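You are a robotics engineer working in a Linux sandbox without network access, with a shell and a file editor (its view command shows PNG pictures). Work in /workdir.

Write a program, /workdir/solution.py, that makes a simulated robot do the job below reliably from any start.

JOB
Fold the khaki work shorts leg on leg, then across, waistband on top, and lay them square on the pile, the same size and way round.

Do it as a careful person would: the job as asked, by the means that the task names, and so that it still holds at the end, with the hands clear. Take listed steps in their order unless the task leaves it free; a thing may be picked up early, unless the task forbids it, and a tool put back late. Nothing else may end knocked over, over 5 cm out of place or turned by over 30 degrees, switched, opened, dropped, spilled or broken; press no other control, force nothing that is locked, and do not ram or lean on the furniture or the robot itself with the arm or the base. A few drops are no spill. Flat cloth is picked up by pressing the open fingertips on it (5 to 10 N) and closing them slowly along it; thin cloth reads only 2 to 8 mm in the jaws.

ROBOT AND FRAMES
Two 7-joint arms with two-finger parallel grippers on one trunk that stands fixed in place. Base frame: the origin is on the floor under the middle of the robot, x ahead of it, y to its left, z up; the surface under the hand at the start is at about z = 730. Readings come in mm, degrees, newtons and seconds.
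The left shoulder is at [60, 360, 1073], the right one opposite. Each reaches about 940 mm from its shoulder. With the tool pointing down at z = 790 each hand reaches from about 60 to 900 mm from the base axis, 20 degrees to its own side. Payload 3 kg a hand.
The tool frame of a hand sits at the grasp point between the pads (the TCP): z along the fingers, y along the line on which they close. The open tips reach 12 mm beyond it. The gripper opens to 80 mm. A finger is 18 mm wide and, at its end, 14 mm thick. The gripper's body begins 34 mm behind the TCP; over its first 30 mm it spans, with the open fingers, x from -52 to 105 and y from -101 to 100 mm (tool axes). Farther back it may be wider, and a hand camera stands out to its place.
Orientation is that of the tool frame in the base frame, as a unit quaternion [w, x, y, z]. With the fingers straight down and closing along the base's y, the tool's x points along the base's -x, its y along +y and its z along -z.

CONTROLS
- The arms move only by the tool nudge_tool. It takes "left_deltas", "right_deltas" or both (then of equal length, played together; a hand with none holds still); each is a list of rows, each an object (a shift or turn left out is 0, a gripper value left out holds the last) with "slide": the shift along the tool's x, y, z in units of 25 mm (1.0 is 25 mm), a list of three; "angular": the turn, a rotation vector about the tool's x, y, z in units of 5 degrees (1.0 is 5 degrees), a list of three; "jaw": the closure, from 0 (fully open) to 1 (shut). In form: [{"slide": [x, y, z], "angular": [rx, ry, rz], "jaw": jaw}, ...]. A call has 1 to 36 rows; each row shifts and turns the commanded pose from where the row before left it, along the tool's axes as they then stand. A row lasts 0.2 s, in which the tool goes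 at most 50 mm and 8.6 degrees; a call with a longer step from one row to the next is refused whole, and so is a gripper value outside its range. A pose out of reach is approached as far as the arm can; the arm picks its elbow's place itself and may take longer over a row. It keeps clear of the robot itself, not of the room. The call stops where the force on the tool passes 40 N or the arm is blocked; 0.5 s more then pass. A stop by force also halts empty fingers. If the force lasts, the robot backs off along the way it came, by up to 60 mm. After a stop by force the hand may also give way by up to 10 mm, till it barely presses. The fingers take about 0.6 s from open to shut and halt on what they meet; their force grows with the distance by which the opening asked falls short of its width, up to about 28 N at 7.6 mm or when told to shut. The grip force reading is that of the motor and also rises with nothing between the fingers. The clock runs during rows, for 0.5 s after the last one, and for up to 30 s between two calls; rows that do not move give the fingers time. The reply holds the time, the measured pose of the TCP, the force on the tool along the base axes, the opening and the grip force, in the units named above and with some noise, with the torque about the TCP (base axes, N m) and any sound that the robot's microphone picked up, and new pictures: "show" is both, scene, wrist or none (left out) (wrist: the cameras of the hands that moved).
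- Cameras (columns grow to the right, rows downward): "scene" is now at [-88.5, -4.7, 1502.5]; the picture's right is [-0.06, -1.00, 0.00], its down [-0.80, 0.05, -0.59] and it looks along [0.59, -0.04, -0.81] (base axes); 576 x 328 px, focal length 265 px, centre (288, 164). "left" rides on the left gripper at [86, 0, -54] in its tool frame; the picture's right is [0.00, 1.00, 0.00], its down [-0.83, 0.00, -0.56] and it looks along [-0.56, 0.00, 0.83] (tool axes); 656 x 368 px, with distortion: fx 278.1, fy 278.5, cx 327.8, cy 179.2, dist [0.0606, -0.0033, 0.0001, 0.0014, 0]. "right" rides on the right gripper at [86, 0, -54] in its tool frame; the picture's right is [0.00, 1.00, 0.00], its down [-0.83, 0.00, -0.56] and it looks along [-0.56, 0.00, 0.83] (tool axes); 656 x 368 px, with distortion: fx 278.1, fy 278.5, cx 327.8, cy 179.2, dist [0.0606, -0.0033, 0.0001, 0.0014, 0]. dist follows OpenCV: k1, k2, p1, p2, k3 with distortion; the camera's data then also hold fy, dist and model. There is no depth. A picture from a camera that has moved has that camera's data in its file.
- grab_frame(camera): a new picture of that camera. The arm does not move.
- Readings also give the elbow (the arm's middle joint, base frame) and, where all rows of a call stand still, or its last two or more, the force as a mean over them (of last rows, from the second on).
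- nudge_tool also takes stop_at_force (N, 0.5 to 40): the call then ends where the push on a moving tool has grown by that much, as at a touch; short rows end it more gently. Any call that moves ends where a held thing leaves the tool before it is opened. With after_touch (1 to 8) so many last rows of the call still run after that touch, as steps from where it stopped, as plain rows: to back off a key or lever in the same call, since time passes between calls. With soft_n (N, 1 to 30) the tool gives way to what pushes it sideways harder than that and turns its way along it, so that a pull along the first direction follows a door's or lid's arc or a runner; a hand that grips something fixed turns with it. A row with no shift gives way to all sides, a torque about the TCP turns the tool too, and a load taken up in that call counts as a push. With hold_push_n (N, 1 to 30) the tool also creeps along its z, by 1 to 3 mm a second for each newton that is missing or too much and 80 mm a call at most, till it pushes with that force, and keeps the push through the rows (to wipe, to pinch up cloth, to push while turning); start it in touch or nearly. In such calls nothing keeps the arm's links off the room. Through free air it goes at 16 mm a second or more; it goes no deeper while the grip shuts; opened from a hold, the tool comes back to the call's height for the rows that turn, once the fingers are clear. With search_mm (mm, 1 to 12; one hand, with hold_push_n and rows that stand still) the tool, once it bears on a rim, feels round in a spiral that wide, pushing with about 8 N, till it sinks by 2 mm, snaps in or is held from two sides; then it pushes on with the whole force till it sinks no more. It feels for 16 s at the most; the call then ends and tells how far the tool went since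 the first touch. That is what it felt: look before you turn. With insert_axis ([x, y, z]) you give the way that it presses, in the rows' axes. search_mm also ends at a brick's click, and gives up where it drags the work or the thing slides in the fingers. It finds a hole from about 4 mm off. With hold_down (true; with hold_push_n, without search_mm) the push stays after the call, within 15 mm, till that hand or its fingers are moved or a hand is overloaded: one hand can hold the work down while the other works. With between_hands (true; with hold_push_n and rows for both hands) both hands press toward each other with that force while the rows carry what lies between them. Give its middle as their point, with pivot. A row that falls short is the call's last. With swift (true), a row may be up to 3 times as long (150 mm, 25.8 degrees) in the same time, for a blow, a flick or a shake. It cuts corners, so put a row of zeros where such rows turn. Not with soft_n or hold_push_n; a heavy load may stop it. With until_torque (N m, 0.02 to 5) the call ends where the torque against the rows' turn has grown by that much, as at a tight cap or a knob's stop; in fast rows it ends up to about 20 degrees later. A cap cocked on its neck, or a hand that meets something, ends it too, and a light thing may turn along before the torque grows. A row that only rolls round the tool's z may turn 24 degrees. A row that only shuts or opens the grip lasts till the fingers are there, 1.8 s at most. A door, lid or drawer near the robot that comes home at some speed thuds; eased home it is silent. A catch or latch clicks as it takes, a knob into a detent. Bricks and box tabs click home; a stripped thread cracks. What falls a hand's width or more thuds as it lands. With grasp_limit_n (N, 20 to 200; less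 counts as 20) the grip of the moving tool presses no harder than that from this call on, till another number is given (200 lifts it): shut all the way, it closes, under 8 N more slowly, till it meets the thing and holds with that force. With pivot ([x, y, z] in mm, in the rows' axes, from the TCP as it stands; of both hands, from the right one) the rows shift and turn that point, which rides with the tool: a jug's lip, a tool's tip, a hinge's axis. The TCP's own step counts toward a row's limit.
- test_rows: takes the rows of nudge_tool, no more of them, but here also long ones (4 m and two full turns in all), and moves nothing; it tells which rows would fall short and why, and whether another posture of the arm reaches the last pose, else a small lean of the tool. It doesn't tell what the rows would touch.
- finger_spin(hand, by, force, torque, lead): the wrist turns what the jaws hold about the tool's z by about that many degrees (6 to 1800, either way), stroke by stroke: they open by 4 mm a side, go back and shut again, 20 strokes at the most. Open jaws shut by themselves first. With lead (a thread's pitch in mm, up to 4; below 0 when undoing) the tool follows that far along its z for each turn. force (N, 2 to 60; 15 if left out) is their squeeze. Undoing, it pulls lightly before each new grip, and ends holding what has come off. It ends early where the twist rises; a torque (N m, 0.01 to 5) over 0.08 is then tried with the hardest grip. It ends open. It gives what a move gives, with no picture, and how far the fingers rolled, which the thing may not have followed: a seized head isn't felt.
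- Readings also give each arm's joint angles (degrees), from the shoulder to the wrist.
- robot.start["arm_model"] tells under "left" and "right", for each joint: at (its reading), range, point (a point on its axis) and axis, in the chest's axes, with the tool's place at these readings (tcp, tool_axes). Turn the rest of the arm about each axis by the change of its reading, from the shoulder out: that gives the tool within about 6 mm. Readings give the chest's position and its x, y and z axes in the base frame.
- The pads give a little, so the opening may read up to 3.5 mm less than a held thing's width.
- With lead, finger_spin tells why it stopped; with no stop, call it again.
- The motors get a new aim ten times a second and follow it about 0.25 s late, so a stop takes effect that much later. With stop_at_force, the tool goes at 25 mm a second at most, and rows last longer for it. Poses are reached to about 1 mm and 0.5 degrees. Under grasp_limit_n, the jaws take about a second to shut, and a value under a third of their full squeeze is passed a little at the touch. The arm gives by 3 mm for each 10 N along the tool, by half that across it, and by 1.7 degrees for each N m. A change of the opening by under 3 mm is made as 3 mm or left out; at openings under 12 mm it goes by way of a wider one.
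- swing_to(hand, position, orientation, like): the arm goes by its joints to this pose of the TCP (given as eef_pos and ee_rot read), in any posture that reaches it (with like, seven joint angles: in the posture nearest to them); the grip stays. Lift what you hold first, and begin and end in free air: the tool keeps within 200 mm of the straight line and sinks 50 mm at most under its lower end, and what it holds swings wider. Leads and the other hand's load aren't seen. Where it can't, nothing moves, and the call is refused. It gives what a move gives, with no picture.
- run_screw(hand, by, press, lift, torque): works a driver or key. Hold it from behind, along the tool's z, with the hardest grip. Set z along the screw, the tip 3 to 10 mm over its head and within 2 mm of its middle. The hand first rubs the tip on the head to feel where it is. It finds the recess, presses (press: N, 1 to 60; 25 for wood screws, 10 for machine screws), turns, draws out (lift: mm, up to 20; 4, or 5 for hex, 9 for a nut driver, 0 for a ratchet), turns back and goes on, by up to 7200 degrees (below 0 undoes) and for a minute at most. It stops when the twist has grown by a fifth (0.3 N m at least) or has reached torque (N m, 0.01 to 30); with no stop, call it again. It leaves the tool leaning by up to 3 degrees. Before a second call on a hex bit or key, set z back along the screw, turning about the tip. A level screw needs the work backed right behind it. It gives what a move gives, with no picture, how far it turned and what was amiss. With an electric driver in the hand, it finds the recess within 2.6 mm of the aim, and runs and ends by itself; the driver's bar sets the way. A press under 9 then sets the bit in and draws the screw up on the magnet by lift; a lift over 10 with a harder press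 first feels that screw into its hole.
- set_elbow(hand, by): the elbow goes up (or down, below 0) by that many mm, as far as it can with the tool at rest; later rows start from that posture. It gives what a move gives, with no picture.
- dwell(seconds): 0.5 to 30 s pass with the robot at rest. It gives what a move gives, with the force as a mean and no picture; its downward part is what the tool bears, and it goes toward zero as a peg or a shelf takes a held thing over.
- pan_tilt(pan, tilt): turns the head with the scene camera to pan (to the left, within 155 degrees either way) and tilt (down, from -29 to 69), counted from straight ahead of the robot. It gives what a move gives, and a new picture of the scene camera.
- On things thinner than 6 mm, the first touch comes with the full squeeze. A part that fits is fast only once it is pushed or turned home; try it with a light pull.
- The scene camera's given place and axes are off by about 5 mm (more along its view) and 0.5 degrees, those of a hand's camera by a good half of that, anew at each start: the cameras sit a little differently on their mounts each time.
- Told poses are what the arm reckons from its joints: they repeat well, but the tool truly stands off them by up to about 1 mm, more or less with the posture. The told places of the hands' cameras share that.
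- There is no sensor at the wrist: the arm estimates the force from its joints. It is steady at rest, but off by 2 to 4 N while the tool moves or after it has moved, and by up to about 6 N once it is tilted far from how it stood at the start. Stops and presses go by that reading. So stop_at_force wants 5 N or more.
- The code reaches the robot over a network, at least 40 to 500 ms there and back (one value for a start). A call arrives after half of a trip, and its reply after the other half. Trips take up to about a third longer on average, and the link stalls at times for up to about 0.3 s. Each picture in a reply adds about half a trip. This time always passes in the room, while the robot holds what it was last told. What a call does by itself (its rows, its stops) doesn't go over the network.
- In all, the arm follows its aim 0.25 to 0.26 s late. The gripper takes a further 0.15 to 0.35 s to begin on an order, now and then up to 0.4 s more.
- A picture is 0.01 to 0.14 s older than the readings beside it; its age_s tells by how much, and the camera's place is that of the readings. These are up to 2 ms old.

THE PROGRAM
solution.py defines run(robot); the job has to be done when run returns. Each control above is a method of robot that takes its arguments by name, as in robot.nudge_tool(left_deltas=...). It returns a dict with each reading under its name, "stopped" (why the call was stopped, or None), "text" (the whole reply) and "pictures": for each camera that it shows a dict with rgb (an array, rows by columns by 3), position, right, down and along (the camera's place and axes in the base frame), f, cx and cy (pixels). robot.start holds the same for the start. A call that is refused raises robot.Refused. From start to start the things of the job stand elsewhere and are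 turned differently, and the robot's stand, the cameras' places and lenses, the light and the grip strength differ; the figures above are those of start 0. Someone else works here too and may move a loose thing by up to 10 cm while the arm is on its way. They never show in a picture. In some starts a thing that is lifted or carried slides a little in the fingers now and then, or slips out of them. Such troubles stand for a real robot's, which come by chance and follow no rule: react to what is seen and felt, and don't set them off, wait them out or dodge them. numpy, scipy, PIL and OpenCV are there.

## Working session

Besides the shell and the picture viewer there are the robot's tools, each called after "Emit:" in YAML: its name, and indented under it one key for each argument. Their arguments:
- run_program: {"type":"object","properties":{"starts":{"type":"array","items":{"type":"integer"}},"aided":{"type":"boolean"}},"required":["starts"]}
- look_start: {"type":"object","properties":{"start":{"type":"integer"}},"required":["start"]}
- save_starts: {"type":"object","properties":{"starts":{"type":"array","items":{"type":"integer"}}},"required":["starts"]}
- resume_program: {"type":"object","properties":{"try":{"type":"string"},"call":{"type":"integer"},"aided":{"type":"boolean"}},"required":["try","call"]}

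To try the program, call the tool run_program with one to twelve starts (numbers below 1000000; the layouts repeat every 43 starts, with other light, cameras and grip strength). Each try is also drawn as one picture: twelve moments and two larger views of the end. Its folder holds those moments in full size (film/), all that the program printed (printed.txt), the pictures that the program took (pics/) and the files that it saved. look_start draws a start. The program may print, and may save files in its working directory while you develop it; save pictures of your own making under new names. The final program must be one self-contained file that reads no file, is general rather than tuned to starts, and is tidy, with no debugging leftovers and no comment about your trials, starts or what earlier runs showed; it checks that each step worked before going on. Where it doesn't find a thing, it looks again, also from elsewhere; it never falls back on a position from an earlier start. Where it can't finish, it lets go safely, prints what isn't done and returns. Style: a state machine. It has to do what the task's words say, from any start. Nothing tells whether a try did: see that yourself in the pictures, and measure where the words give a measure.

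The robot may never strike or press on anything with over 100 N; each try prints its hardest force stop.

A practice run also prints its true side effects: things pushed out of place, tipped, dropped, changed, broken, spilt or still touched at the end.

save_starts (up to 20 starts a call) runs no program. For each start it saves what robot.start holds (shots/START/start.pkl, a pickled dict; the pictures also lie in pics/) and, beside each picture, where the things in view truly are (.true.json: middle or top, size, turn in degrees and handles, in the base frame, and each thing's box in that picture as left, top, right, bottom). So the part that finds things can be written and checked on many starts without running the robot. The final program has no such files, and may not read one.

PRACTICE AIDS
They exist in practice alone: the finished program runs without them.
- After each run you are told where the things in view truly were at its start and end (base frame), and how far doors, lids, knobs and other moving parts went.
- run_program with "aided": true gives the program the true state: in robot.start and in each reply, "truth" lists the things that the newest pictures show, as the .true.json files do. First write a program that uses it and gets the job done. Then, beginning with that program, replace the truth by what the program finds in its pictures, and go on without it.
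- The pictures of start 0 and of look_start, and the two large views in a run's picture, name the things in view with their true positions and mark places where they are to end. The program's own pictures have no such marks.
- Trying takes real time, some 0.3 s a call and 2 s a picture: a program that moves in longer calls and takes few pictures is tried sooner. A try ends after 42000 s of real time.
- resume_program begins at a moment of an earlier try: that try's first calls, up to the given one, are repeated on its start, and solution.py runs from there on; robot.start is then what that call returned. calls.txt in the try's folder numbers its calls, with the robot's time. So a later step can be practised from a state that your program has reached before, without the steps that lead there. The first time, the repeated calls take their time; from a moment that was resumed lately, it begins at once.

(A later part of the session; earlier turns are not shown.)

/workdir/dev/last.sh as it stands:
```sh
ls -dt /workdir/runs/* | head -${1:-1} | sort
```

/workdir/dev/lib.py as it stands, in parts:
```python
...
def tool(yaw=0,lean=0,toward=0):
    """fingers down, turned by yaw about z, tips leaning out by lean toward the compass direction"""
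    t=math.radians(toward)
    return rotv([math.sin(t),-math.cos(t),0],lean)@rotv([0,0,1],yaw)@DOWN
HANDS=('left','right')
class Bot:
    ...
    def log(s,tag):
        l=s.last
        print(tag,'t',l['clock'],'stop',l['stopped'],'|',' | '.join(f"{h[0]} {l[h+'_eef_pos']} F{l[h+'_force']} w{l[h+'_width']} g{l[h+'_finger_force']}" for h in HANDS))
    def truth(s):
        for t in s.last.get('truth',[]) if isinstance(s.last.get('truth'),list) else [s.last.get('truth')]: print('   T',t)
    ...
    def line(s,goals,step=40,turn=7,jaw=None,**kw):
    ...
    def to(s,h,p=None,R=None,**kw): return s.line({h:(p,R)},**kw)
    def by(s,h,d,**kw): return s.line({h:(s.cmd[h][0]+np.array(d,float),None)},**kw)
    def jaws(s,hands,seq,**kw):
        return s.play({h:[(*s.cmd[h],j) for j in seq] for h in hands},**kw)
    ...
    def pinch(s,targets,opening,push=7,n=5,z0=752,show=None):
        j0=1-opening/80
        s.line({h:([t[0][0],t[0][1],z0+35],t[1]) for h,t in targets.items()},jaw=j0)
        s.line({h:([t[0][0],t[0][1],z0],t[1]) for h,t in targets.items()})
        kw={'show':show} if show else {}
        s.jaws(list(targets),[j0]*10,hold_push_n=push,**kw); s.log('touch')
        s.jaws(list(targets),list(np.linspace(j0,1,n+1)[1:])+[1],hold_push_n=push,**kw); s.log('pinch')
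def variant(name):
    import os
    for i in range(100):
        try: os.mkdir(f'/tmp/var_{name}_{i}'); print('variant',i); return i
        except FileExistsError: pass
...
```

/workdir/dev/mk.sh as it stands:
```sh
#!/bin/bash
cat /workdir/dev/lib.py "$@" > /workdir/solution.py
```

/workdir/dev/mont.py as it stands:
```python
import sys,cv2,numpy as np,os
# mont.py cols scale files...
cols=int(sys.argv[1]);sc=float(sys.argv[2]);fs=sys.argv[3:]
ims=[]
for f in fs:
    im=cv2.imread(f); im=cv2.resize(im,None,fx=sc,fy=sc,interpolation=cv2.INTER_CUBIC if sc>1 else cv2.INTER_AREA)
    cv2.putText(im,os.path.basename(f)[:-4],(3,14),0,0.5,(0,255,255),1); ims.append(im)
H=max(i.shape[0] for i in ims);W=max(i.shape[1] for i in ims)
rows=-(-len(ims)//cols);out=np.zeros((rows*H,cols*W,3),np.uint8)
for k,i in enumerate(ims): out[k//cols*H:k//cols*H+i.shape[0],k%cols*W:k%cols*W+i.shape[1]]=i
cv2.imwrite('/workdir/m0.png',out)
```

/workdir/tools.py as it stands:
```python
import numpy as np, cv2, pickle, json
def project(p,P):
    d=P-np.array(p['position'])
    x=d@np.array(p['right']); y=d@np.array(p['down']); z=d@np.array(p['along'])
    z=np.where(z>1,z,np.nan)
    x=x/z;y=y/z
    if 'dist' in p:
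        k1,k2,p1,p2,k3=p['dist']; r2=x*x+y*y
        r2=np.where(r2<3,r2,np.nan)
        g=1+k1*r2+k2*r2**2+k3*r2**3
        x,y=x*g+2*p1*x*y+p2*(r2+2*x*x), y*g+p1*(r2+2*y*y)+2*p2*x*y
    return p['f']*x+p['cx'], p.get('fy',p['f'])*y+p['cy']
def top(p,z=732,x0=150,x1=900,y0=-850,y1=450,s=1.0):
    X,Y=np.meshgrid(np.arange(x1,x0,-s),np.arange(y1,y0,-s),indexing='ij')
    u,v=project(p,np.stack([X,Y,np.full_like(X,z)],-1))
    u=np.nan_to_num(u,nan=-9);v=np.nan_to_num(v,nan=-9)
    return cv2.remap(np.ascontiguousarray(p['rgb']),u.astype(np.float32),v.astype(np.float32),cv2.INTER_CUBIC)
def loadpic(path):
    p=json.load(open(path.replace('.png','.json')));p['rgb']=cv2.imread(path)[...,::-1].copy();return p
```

View /workdir/m0.png

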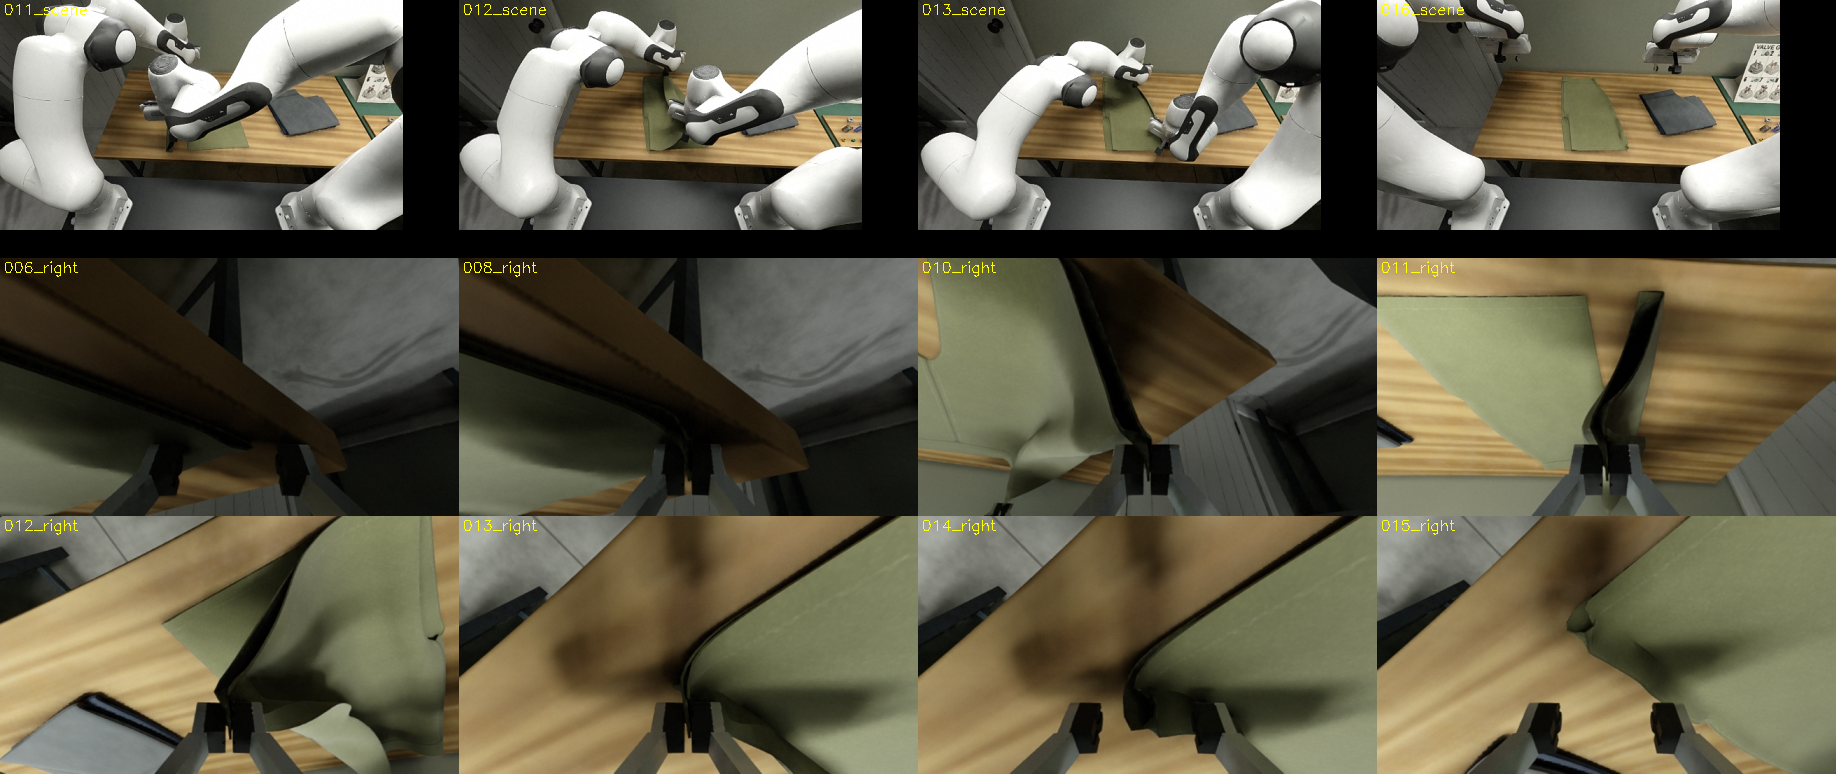

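```bash
cd /workdir; cat > dev/top.py <<'E'
import sys,os; sys.path.insert(0,'/workdir')
from tools import *
# top.py cols z x0 x1 y0 y1 mm_per_px files
cols=int(sys.argv[1]);z,x0,x1,y0,y1,s=map(float,sys.argv[2:8]);ims=[]
for f in sys.argv[8:]:
    im=top(loadpic(f),z,x0,x1,y0,y1,s)[...,::-1]; im=(255*(im/255.)**0.7).astype(np.uint8).copy()
    for x in range(int(x0//100+1)*100,int(x1),100):
        for y in range(int(y0//100+1)*100,int(y1),100): cv2.drawMarker(im,(int((y1-y)/s),int((x1-x)/s)),(255,255,255),0,5)
    cv2.putText(im,f.split('/')[-3]+' '+os.path.basename(f)[:-4],(3,14),0,0.45,(0,255,255),1); ims.append(im)
H,W=ims[0].shape[:2];rows=-(-len(ims)//cols);out=np.zeros((rows*H,cols*W,3),np.uint8)
for k,i in enumerate(ims): out[k//cols*H:k//cols*H+H,k%cols*W:k%cols*W+W]=i
cv2.imwrite('/workdir/m0.png',out)
E
P=runs/007_start13/pics; python3 dev/top.py 3 738 240 840 -280 220 1 $P/016_scene.png $P/016_left.png $P/016_right.png
```

```text
(no output)
```

View /workdir/m0.png

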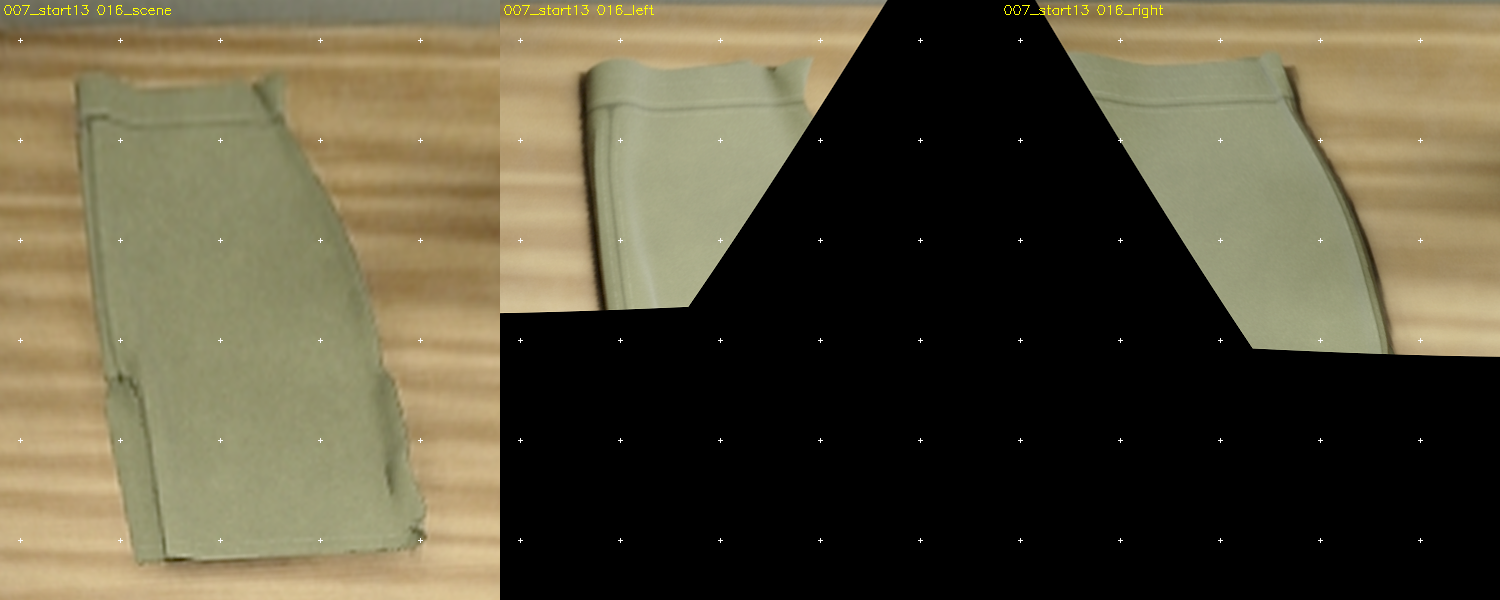

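```bash
cd /workdir; cat >> dev/lib.py <<'E'
def survey(b,x,y,h='right'):
    b.line({'left':([560,380,1050],tool()),'right':([560,-380,1050],tool())},show='scene')
    b.line({h:([x+60,y,1130],tool(0,-25,0))},show='wrist'); b.truth()
E
cat > dev/e4.py <<'E'

def run(robot):
    b=Bot(robot); yaw=7
    RL=tool(yaw-90); RR=tool(yaw+90)
    L=np.array([492,80]); R=np.array([516,-112])
    b.line({'left':([*L,850],RL),'right':([*R,850],RR)})
    b.pinch({'left':(L,RL),'right':(R,RR)},80,z0=760,show='wrist')
    def go(dx,z,**kw): b.line({'left':([L[0]+dx,L[1],z],RL),'right':([R[0]+dx,R[1],z],RR)},step=25,**kw); b.log('go')
    go(0,800,show='both'); go(0,920,show='both'); go(100,1040,show='both'); b.truth()
    go(80,1000); go(-20,900,show='both'); go(-150,775,show='both')
    b.jaws(HANDS,[0.0,0.0],show='wrist')
    go(-150,880,show='wrist')
    survey(b,500,0)
E
dev/mk.sh dev/e4.py
```

```text
(no output)
```

Emit:
resume_program:
  try: "007_start13"
  call: 13
  aided: true

```text
start 13: the program ran to its end; ended at 71 s after 15 calls; force stops 0; side effects: none; picture: runs/008_start13/film.png
truly, at the start (base frame, mm): khaki work shorts middle [528.0, 119.0, 733.0], its own corners (two of the hem, then the upper outer ends) [[266.0, 416.0, 736.0], [316.0, -216.0, 736.0], [785.0, -60.0, 737.0], [753.0, 332.0, 741.0]], the middle of its top edge [769.0, 138.0, 732.0], 100% lying open; folded grey shorts middle [552.0, -502.0, 754.0], turned -74.0 degrees; folded blue shorts middle [543.0, -494.0, 738.0], turned -77.0 degrees
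truly, at the end (base frame, mm): khaki work shorts middle [429.0, -15.0, 740.0], its own corners (two of the hem, then the upper outer ends) [[501.0, -169.0, 731.0], [521.0, -150.0, 736.0], [595.0, -41.0, 733.0], [585.0, -71.0, 750.0]], the middle of its top edge [576.0, 118.0, 755.0], 32% lying open
touch t 45.0 stop None | l [492.6, 79.4, 747.7] F[-2.0, 0.0, 6.4] w80.0 g0.0 | r [516.6, -111.6, 747.1] F[-1.2, -2.1, 6.6] w80.0 g0.4
pinch t 50.1 stop stopped in row 4 (right hand): the held thing left the tool; the commanded pose is now the measured one | l [493.4, 79.2, 749.5] F[0.7, -0.7, 3.3] w14.5 g4.6 | r [518.1, -110.8, 749.5] F[2.0, -0.6, 3.9] w14.8 g3.4
go t 51.9 stop None | l [491.8, 80.3, 798.8] F[0.5, -2.7, -0.9] w9.3 g20.3 | r [515.7, -111.3, 798.7] F[0.4, 0.9, -1.4] w8.7 g17.5
go t 53.7 stop None | l [491.7, 79.9, 919.2] F[0.2, -1.6, -1.7] w8.1 g18.0 | r [516.4, -111.9, 920.1] F[-0.3, -0.5, -1.9] w8.7 g17.1
go t 55.8 stop None | l [591.2, 79.8, 1040.8] F[-0.1, -1.0, -2.0] w8.1 g17.9 | r [615.5, -112.1, 1040.3] F[-1.0, 0.5, -2.5] w8.7 g17.1
   T {'name': 'khaki work shorts', 'centre': [612.0, -22.0, 933.0], 'corners': [[541.0, 84.0, 869.0], [598.0, -180.0, 867.0], [653.0, -142.0, 1005.0], [658.0, 95.0, 792.0]], 'top_z': 1060.0, 'own_corners': [[599.0, -165.0, 850.0], [633.0, -168.0, 848.0], [634.0, -61.0, 775.0], [675.0, -81.0, 812.0]], 'lies_open': 0.09, 'neck': [665.0, 88.0, 795.0]}
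go t 57.0 stop None | l [572.0, 79.3, 1000.2] F[1.2, -0.4, 0.2] w8.1 g17.3 | r [595.9, -111.6, 1000.4] F[0.4, -0.2, -0.9] w8.7 g17.4
go t 58.8 stop None | l [472.3, 80.3, 900.3] F[1.3, -2.3, 0.3] w8.1 g18.1 | r [495.8, -111.4, 899.9] F[-1.0, 0.9, -1.6] w8.7 g17.2
go t 61.3 stop None | l [342.2, 79.4, 774.3] F[0.6, -2.9, -0.8] w8.1 g18.8 | r [366.0, -112.5, 774.6] F[-0.3, 1.9, 1.7] w8.7 g17.6
go t 65.2 stop None | l [342.2, 80.1, 880.3] F[0.1, -0.9, 0.4] w79.8 g0.0 | r [366.2, -111.8, 879.8] F[-0.6, 2.1, -1.0] w79.8 g0.0
   T {'name': 'khaki work shorts', 'centre': [429.0, -15.0, 740.0], 'corners': [[310.0, 106.0, 737.0], [346.0, -183.0, 734.0], [586.0, -80.0, 746.0], [576.0, 131.0, 741.0]], 'top_z': 774.0, 'own_corners': [[501.0, -169.0, 731.0], [521.0, -150.0, 736.0], [595.0, -41.0, 733.0], [585.0, -71.0, 750.0]], 'lies_open': 0.32, 'neck': [576.0, 118.0, 755.0]}
```

```bash
cd /workdir; R=$(dev/last.sh); ls $R/pics/*.png | xargs -n1 basename | tr '\n' ' '; python3 dev/mont.py 4 0.7 $(ls $R/pics/*_scene.png | tail -6) $(ls $R/pics/*_right.png | tail -10)
```

```text
019_left.png 019_right.png 019_scene.png 024_left.png 024_right.png 025_left.png 025_right.png 027_left.png 027_right.png 027_scene.png 028_left.png 028_right.png 028_scene.png 029_left.png 029_right.png 029_scene.png 031_left.png 031_right.png 031_scene.png 032_left.png 032_right.png 032_scene.png 033_left.png 033_right.png 034_left.png 034_right.png 035_scene.png 036_right.png 
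```

View /workdir/m0.png

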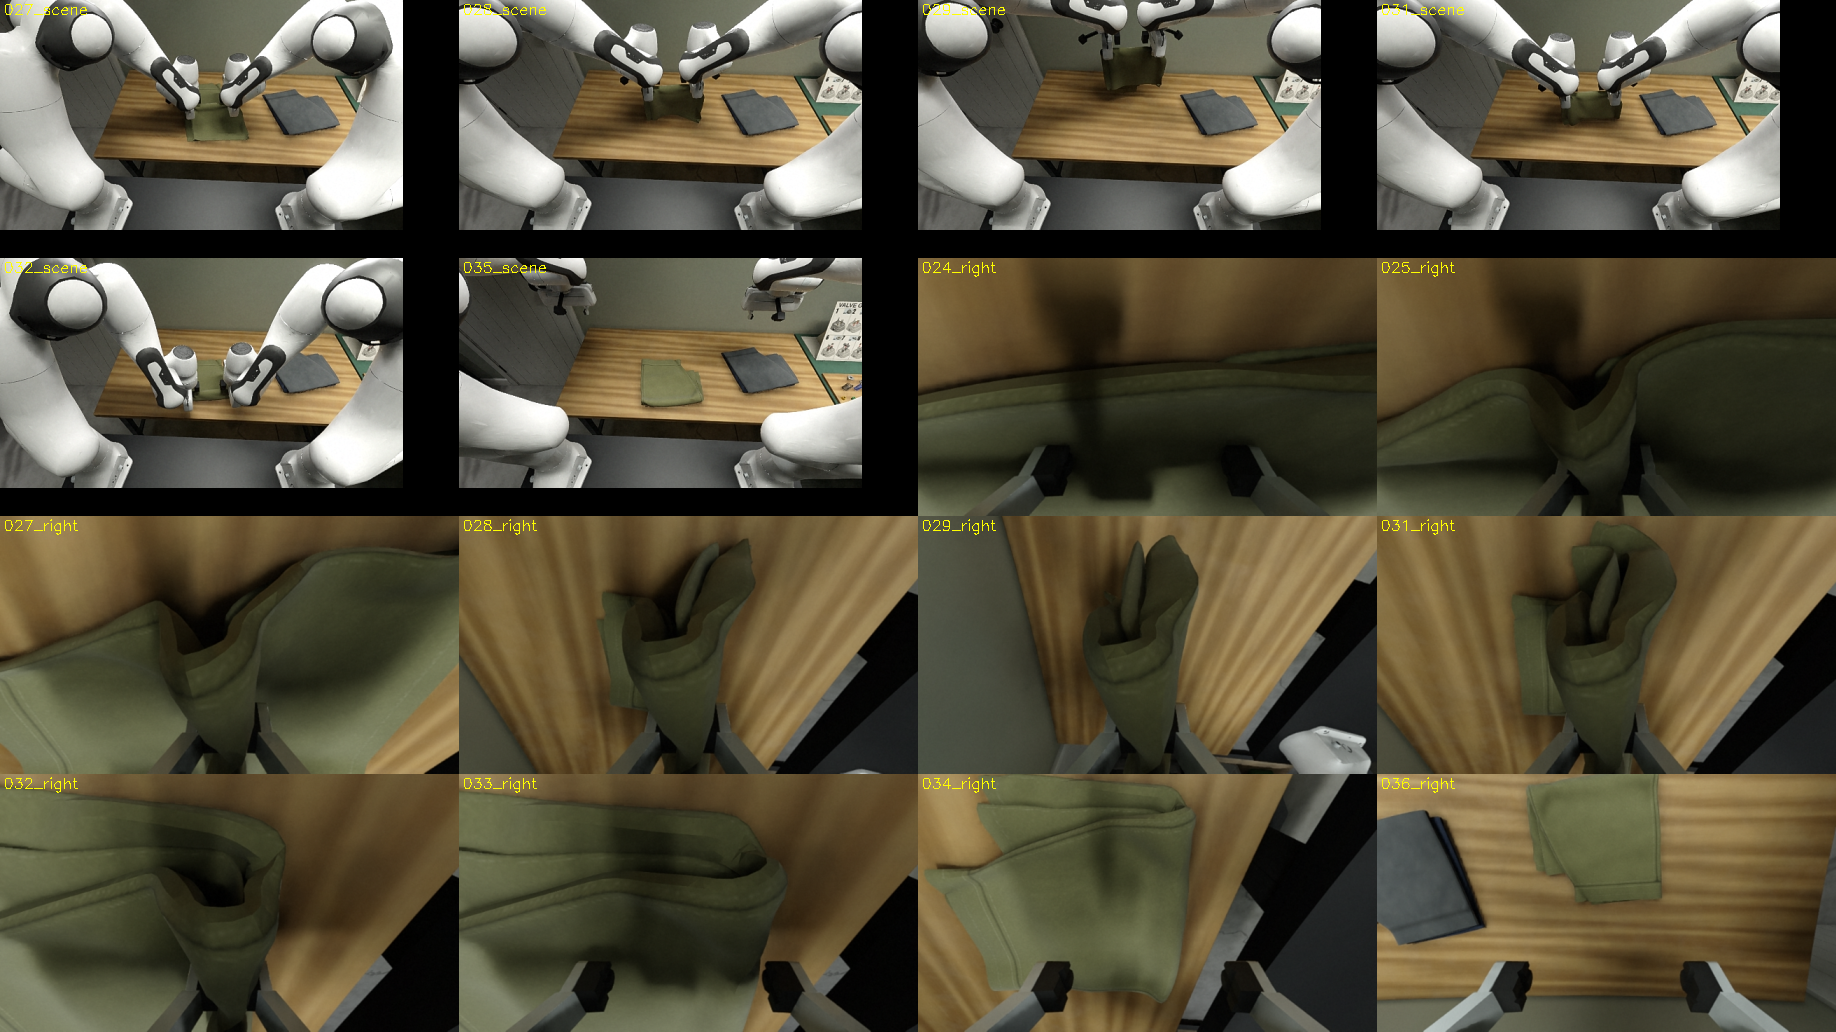

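```bash
cd /workdir; python3 - <<'E'
s=open('dev/lib.py').read()
s=s.replace("s.log('pinch')\n","s.log('pinch')\n        if s.last['stopped']: s.jaws(list(targets),[1,1]); s.log('shut')\n")
open('dev/lib.py','w').write(s)
E
cat > dev/e5.py <<'E'

def run(robot):
    b=Bot(robot); yaw=7
    RR=tool(yaw+90); R=np.array([504,-20])
    b.line({'right':([*R,850],RR),'left':([560,330,900],tool(-90+180,50,-90))}) if 0 else b.line({'right':([*R,850],RR)})
    b.pinch({'right':(R,RR)},80,z0=760,show='wrist')
    def go(p,RR,**kw): b.line({'right':(p,RR)},step=25,**kw); b.log('go')
    go([*R,800],RR,show='both'); go([*R,920],RR,show='both'); go([*R,1080],RR,show='both'); b.truth()
    a=np.array([math.cos(math.radians(16)),math.sin(math.radians(16))]); n=np.array([-a[1],a[0]])
    E=np.array([552,-502])-a*(139-29)+n*25; RR=tool(16+90)
    go([*(E+a*290),1080],RR,show='both')
    go([*(E+a*230),1032],RR,show='both'); go([*(E+a*130),932],RR,show='both'); go([*E,806],RR,show='both')
    b.jaws(['right'],[0.0,0.0],show='wrist')
    go([*E,900],RR,show='wrist')
    b.line({'right':([620,-520,1130],tool(0,-15,0))},show='both'); b.truth()
E
dev/mk.sh dev/e5.py
```

```text
(no output)
```

Emit:
resume_program:
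  try: "007_start13"
  call: 13
  aided: true

```text
start 13: the program ran to its end; ended at 71 s after 15 calls; force stops 0; side effects: none; picture: runs/009_start13/film.png
truly, at the start (base frame, mm): khaki work shorts middle [528.0, 119.0, 733.0], its own corners (two of the hem, then the upper outer ends) [[266.0, 416.0, 736.0], [316.0, -216.0, 736.0], [785.0, -60.0, 737.0], [753.0, 332.0, 741.0]], the middle of its top edge [769.0, 138.0, 732.0], 100% lying open; folded grey shorts middle [552.0, -502.0, 754.0], turned -74.0 degrees; folded blue shorts middle [543.0, -494.0, 738.0], turned -77.0 degrees
truly, at the end (base frame, mm): khaki work shorts middle [596.0, -435.0, 774.0], its own corners (two of the hem, then the upper outer ends) [[624.0, -520.0, 772.0], [676.0, -201.0, 732.0], [787.0, -367.0, 732.0], [678.0, -501.0, 783.0]], the middle of its top edge [692.0, -487.0, 756.0], 33% lying open; folded grey shorts middle [552.0, -502.0, 754.0], turned -74.0 degrees; folded blue shorts middle [543.0, -494.0, 738.0], turned -77.0 degrees
touch t 45.3 stop None | l [600.8, 331.1, 998.4] F[-0.8, -0.2, -0.4] w48.4 g0.0 | r [504.2, -19.8, 747.3] F[-2.3, -1.6, 6.0] w80.0 g0.1
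pinch t 48.2 stop None | l [600.8, 331.2, 998.5] F[-1.1, -0.7, 0.0] w48.4 g0.1 | r [504.1, -19.5, 747.0] F[-0.9, 0.6, 7.0] w11.9 g20.8
go t 49.5 stop None | l [601.0, 331.1, 998.3] F[-0.9, -0.2, 0.2] w48.4 g0.1 | r [503.8, -20.5, 797.4] F[1.0, -1.4, -1.2] w7.8 g12.0
go t 51.2 stop None | l [601.0, 331.1, 998.3] F[0.6, 0.1, 0.0] w48.4 g0.1 | r [504.9, -18.6, 920.0] F[0.8, -3.4, -3.7] w7.0 g9.7
go t 53.5 stop None | l [600.8, 331.1, 998.4] F[0.9, 0.1, -1.0] w48.4 g0.1 | r [504.2, -20.2, 1080.4] F[-0.5, -0.4, -3.0] w6.7 g8.8
   T {'name': 'khaki work shorts', 'centre': [508.0, -25.0, 885.0], 'corners': [[427.0, -118.0, 733.0], [539.0, -135.0, 977.0], [654.0, 21.0, 752.0], [386.0, 114.0, 843.0]], 'top_z': 1094.0, 'own_corners': [[458.0, -92.0, 852.0], [427.0, -118.0, 733.0], [635.0, -14.0, 731.0], [559.0, -43.0, 841.0]], 'lies_open': 0.15, 'neck': [567.0, -45.0, 814.0]}
go t 58.0 stop None | l [600.9, 331.2, 998.3] F[1.4, 0.2, -0.9] w48.4 g0.1 | r [715.4, -429.8, 1080.8] F[-0.9, 0.1, -2.7] w6.7 g9.1
go t 59.5 stop None | l [600.9, 331.1, 998.4] F[0.8, -0.2, 0.1] w48.4 g0.1 | r [661.3, -445.0, 1032.1] F[-0.1, -0.6, -0.5] w6.7 g9.5
go t 61.4 stop None | l [600.9, 331.1, 998.3] F[0.5, -0.3, 0.7] w48.4 g0.1 | r [563.5, -472.2, 932.3] F[-0.2, 0.7, -0.4] w6.7 g9.0
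go t 63.7 stop None | l [600.9, 331.2, 998.3] F[1.0, -1.0, -0.1] w48.4 g0.2 | r [439.1, -507.6, 806.0] F[-0.2, 0.0, -0.2] w6.7 g9.7
go t 67.2 stop None | l [600.9, 331.0, 998.4] F[1.0, -1.9, -0.4] w48.4 g0.0 | r [438.6, -508.1, 899.7] F[-1.3, -1.1, -0.6] w79.5 g0.2
   T {'name': 'khaki work shorts', 'centre': [596.0, -435.0, 774.0], 'corners': [[427.0, -481.0, 784.0], [510.0, -628.0, 776.0], [787.0, -367.0, 732.0], [676.0, -201.0, 732.0]], 'top_z': 816.0, 'own_corners': [[624.0, -520.0, 772.0], [676.0, -201.0, 732.0], [787.0, -367.0, 732.0], [678.0, -501.0, 783.0]], 'lies_open': 0.33, 'neck': [692.0, -487.0, 756.0]}
   T {'name': 'folded grey shorts', 'centre': [552.0, -502.0, 754.0], 'size': [317.0, 278.0, 16.0], 'yaw': -74.0, 'tilt': 0, 'foot_top_z': [746.0, 762.0]}
   T {'name': 'folded blue shorts', 'centre': [543.0, -494.0, 738.0], 'size': [317.0, 278.0, 16.0], 'yaw': -77.0, 'tilt': 0, 'foot_top_z': [727.0, 748.0]}
```

```bash
cd /workdir; R=$(dev/last.sh); python3 dev/mont.py 4 0.7 $(ls $R/pics/*_scene.png | tail -8|head -4) $(ls $R/pics/*_right.png | tail -12)
```

```text
(no output)
```

View /workdir/m0.png

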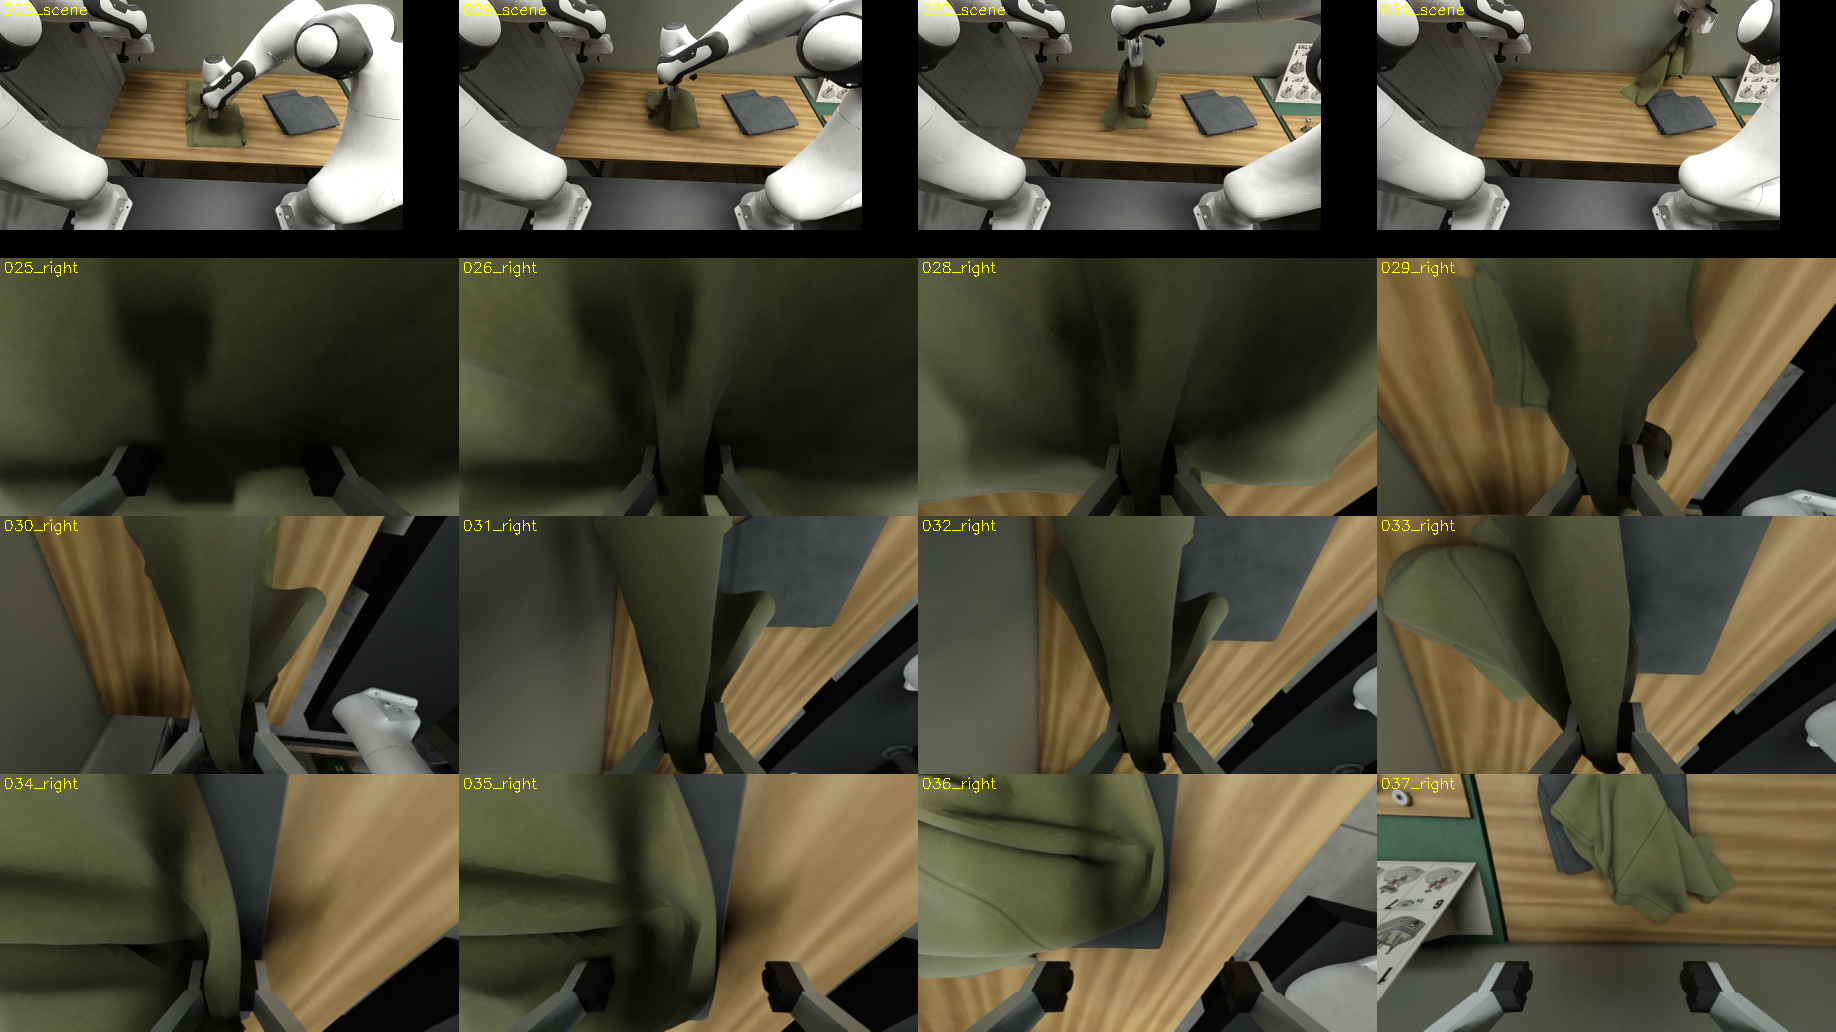

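```bash
cd /workdir; cat > dev/e6.py <<'E'

def run(robot):
    b=Bot(robot); yaw=7
    RL=tool(yaw-90,15,yaw-90); RR=tool(yaw+90)
    L=np.array([492,84]); R=np.array([517,-118]); span=np.linalg.norm(L-R)
    b.line({'left':([*L,850],RL),'right':([*R,850],RR)})
    b.pinch({'left':(L,RL),'right':(R,RR)},80,z0=760,show='wrist')
    b.line({'left':([*L,1080],RL),'right':([*R,1080],RR)},step=25,show='wrist'); b.log('up')
    yaw=16; a=np.array([math.cos(math.radians(yaw)),math.sin(math.radians(yaw))]); n=np.array([-a[1],a[0]])
    E=np.array([552,-502])-a*(139-29)+n*(158-32+90)
    def go(dx,z,**kw):
        b.line({'left':([*(E+a*dx),z],tool(yaw-90,35,yaw-90)),'right':([*(E+a*dx-n*span),z],tool(yaw+90))},step=25,**kw); b.log('go')
    go(270,1080,show='both'); go(230,1032); go(130,932,show='both'); go(0,806,show='both')
    b.jaws(HANDS,[0.0,0.0])
    go(0,900)
    b.line({'left':([560,330,1000],tool()),'right':([620,-480,1130],tool(0,-15,0))},show='both'); b.truth()
E
dev/mk.sh dev/e6.py
```

```text
(no output)
```

Emit:
resume_program:
  try: "007_start13"
  call: 13
  aided: true

```text
start 13: the program ran to its end; ended at 76 s after 13 calls; force stops 0; side effects: none; picture: runs/010_start13/film.png
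truly, at the start (base frame, mm): khaki work shorts middle [528.0, 119.0, 733.0], its own corners (two of the hem, then the upper outer ends) [[266.0, 416.0, 736.0], [316.0, -216.0, 736.0], [785.0, -60.0, 737.0], [753.0, 332.0, 741.0]], the middle of its top edge [769.0, 138.0, 732.0], 100% lying open; folded grey shorts middle [552.0, -502.0, 754.0], turned -74.0 degrees; folded blue shorts middle [543.0, -494.0, 738.0], turned -77.0 degrees
truly, at the end (base frame, mm): khaki work shorts middle [494.0, -408.0, 765.0], its own corners (two of the hem, then the upper outer ends) [[581.0, -535.0, 763.0], [609.0, -528.0, 776.0], [661.0, -406.0, 766.0], [653.0, -441.0, 781.0]], the middle of its top edge [618.0, -257.0, 756.0], 30% lying open; folded grey shorts middle [552.0, -502.0, 754.0], turned -74.0 degrees; folded blue shorts middle [543.0, -494.0, 738.0], turned -77.0 degrees
touch t 45.1 stop None | l [492.9, 80.7, 748.8] F[-2.0, 0.9, 5.5] w79.8 g0.0 | r [517.0, -117.7, 747.4] F[-0.4, -2.7, 5.7] w80.0 g0.1
pinch t 55.1 stop None | l [493.5, 80.5, 749.4] F[-0.8, 0.7, 7.5] w8.4 g19.0 | r [518.5, -116.5, 747.9] F[0.6, 1.5, 6.5] w8.4 g21.1
up t 58.7 stop None | l [491.3, 85.0, 1076.6] F[0.4, -4.5, -1.5] w6.7 g15.2 | r [516.7, -117.7, 1075.5] F[-1.7, 3.2, -3.1] w8.1 g20.5
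go t 62.6 stop None | l [645.7, -249.8, 1081.0] F[-0.1, -2.4, -2.7] w6.7 g15.1 | r [702.0, -445.7, 1082.2] F[-2.0, 3.7, -1.7] w8.1 g20.3
go t 64.0 stop None | l [608.2, -262.3, 1031.8] F[-0.4, -3.2, -2.9] w6.7 g15.0 | r [663.7, -457.2, 1030.9] F[-0.9, 2.4, -0.5] w8.1 g20.5
go t 65.8 stop None | l [511.9, -289.8, 932.4] F[-0.3, -3.2, 0.4] w6.7 g15.3 | r [567.9, -484.5, 931.8] F[0.2, 2.0, -0.4] w8.1 g20.6
go t 68.2 stop None | l [386.1, -325.7, 805.5] F[1.5, -2.7, -0.8] w6.7 g15.0 | r [442.5, -520.6, 805.5] F[-0.6, 1.5, 1.1] w8.1 g20.4
go t 71.5 stop None | l [387.1, -325.6, 899.0] F[0.0, 0.4, -0.3] w79.8 g0.1 | r [442.5, -520.2, 900.1] F[0.6, -2.5, 0.2] w80.0 g0.1
   T {'name': 'khaki work shorts', 'centre': [494.0, -408.0, 765.0], 'corners': [[358.0, -309.0, 746.0], [442.0, -583.0, 769.0], [655.0, -450.0, 776.0], [617.0, -249.0, 739.0]], 'top_z': 807.0, 'own_corners': [[581.0, -535.0, 763.0], [609.0, -528.0, 776.0], [661.0, -406.0, 766.0], [653.0, -441.0, 781.0]], 'lies_open': 0.3, 'neck': [618.0, -257.0, 756.0]}
   T {'name': 'folded grey shorts', 'centre': [552.0, -502.0, 754.0], 'size': [317.0, 278.0, 16.0], 'yaw': -74.0, 'tilt': 0, 'foot_top_z': [746.0, 762.0]}
   T {'name': 'folded blue shorts', 'centre': [543.0, -494.0, 738.0], 'size': [317.0, 278.0, 16.0], 'yaw': -77.0, 'tilt': 0, 'foot_top_z': [727.0, 748.0]}
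```

```bash
cd /workdir; R=$(dev/last.sh); tail -2 $R/calls.txt; python3 dev/mont.py 4 0.7 $(ls $R/pics/*_scene.png | tail -4) $(ls $R/pics/*_right.png | tail -6) $(ls $R/pics/*_left.png | tail -7 | head -6)
```

```text
25 71.5 s nudge_tool
26 75.7 s nudge_tool
```

View /workdir/m0.png

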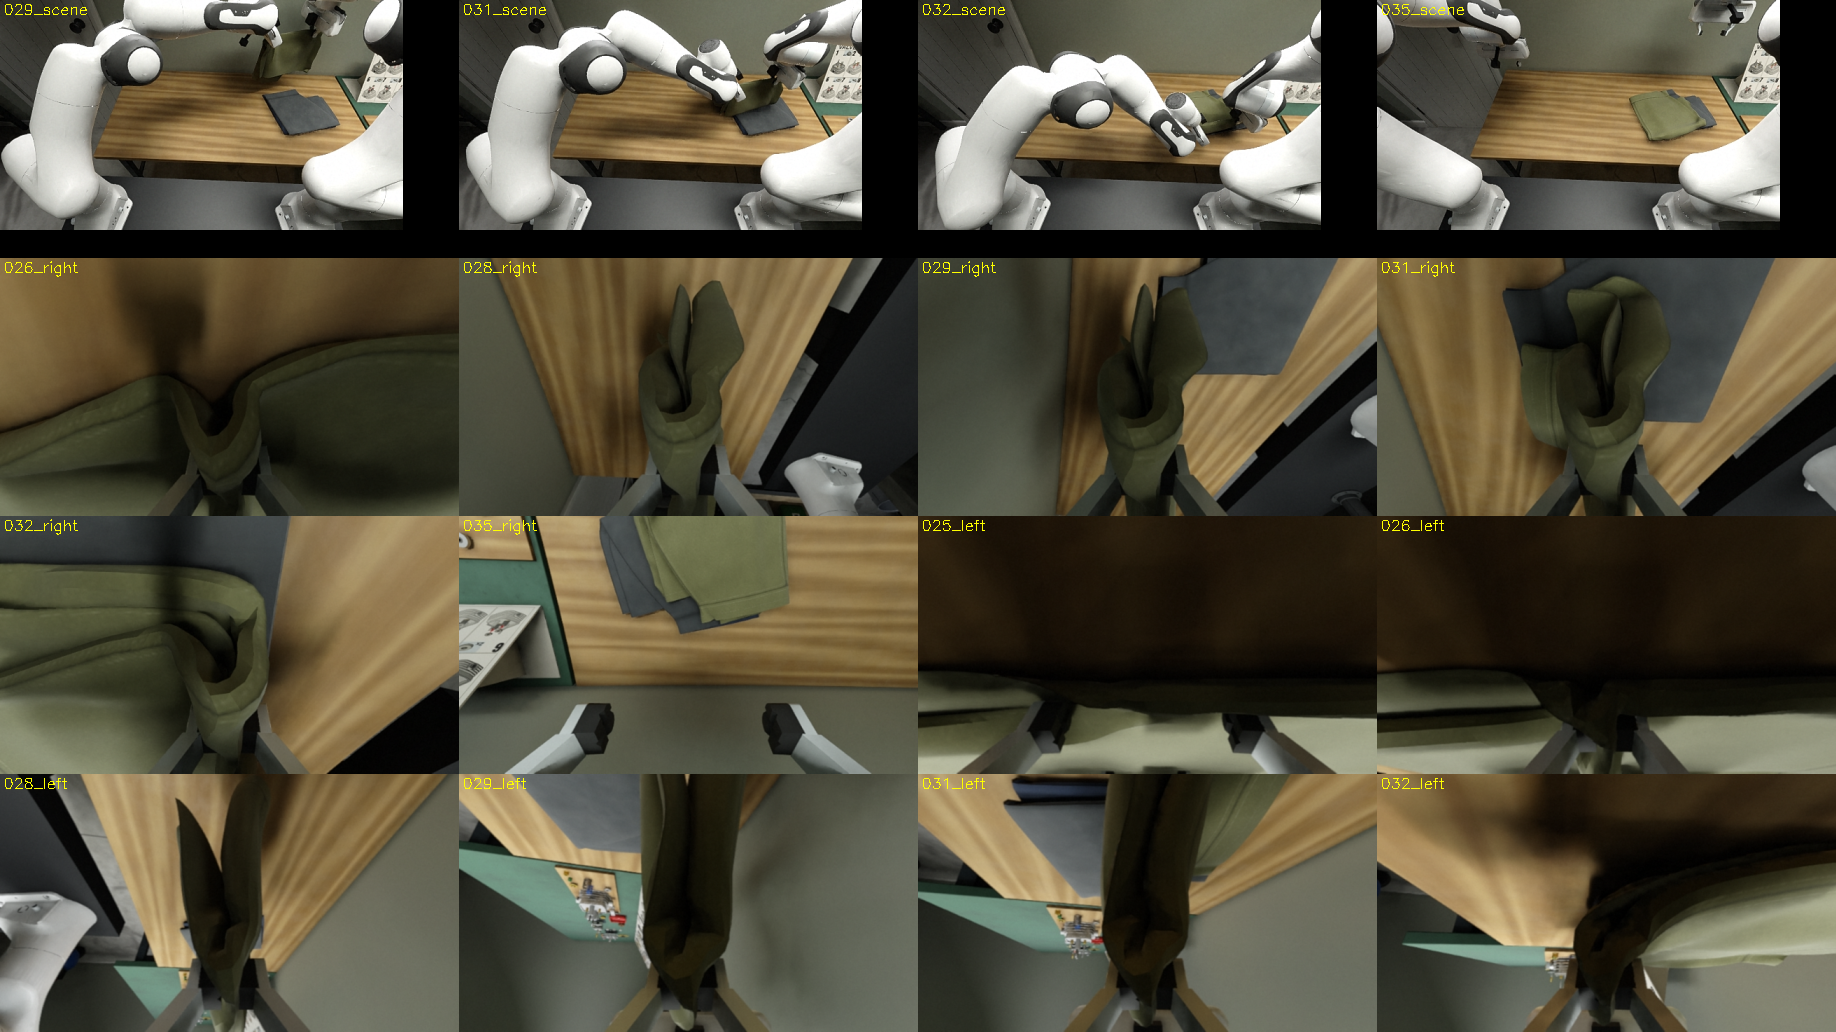

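```bash
cd /workdir; cat > dev/e7.py <<'E'

def run(robot):
    b=Bot(robot); v=variant('e7a'); yaw=16
    a=np.array([math.cos(math.radians(yaw)),math.sin(math.radians(yaw))]); n=np.array([-a[1],a[0]]); O=np.array([358,-309.])
    if v==0:
        P=O+125*a-200*n; R=tool(yaw+90)
        b.to('right',[*P,850],R); b.to('right',[*P,795])
        b.jaws(['right'],[0]*12,hold_push_n=5); b.log('touch')
        b.to('right',b.cmd['right'][0]-np.r_[n*90,0],step=6,hold_push_n=5,show='wrist'); b.log('drag')
    else:
        P=O+(145*a-283*n if v==1 else 120*a-225*n); R=tool(yaw)
        b.to('right',[*P,850],R)
        b.pinch({'right':(P,R)},60 if v==1 else 80,z0=790,show='wrist')
        b.to('right',[*(P-10*n),795],step=8); b.log('lift')
        b.to('right',[*(P-(100 if v==1 else 60)*n),790],step=10,show='wrist'); b.log('drag')
        b.jaws(['right'],[0.0,0.0],show='wrist')
    b.by('right',[0,0,80])
    b.line({'right':([620,-480,1130],tool(0,-15,0))},show='both'); b.truth()
E
dev/mk.sh dev/e7.py
```

```text
(no output)
```

Emit:
resume_program:
  try: "010_start13"
  call: 26
  aided: true

```text
start 13: the program ran to its end; ended at 92 s after 6 calls; force stops 0; side effects: none; picture: runs/011_start13/film.png
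truly, at the start (base frame, mm): khaki work shorts middle [528.0, 119.0, 733.0], its own corners (two of the hem, then the upper outer ends) [[266.0, 416.0, 736.0], [316.0, -216.0, 736.0], [785.0, -60.0, 737.0], [753.0, 332.0, 741.0]], the middle of its top edge [769.0, 138.0, 732.0], 100% lying open; folded grey shorts middle [552.0, -502.0, 754.0], turned -74.0 degrees; folded blue shorts middle [543.0, -494.0, 738.0], turned -77.0 degrees
truly, at the end (base frame, mm): khaki work shorts middle [497.0, -429.0, 767.0], its own corners (two of the hem, then the upper outer ends) [[590.0, -541.0, 763.0], [613.0, -544.0, 767.0], [663.0, -416.0, 765.0], [659.0, -477.0, 772.0]], the middle of its top edge [621.0, -297.0, 762.0], 29% lying open; folded grey shorts middle [552.0, -502.0, 754.0], turned -74.0 degrees; folded blue shorts middle [543.0, -494.0, 738.0], turned -77.0 degrees
variant 0
touch t 83.8 stop None | l [560.4, 329.5, 1003.4] F[0.9, -0.5, -1.4] w79.8 g0.0 | r [533.3, -467.3, 784.1] F[-1.0, -1.7, 3.4] w79.8 g0.0
drag t 87.5 stop None | l [560.4, 329.7, 1003.3] F[0.6, -0.8, -1.4] w79.8 g0.1 | r [557.4, -552.2, 780.7] F[-0.7, 5.1, 4.9] w80.0 g0.0
   T {'name': 'khaki work shorts', 'centre': [497.0, -429.0, 767.0], 'corners': [[364.0, -331.0, 761.0], [426.0, -592.0, 763.0], [660.0, -482.0, 764.0], [616.0, -279.0, 741.0]], 'top_z': 794.0, 'own_corners': [[590.0, -541.0, 763.0], [613.0, -544.0, 767.0], [663.0, -416.0, 765.0], [659.0, -477.0, 772.0]], 'lies_open': 0.29, 'neck': [621.0, -297.0, 762.0]}
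   T {'name': 'folded grey shorts', 'centre': [552.0, -502.0, 754.0], 'size': [317.0, 278.0, 16.0], 'yaw': -74.0, 'tilt': 0, 'foot_top_z': [746.0, 762.0]}
   T {'name': 'folded blue shorts', 'centre': [543.0, -494.0, 738.0], 'size': [317.0, 278.0, 16.0], 'yaw': -77.0, 'tilt': 0, 'foot_top_z': [727.0, 748.0]}
```

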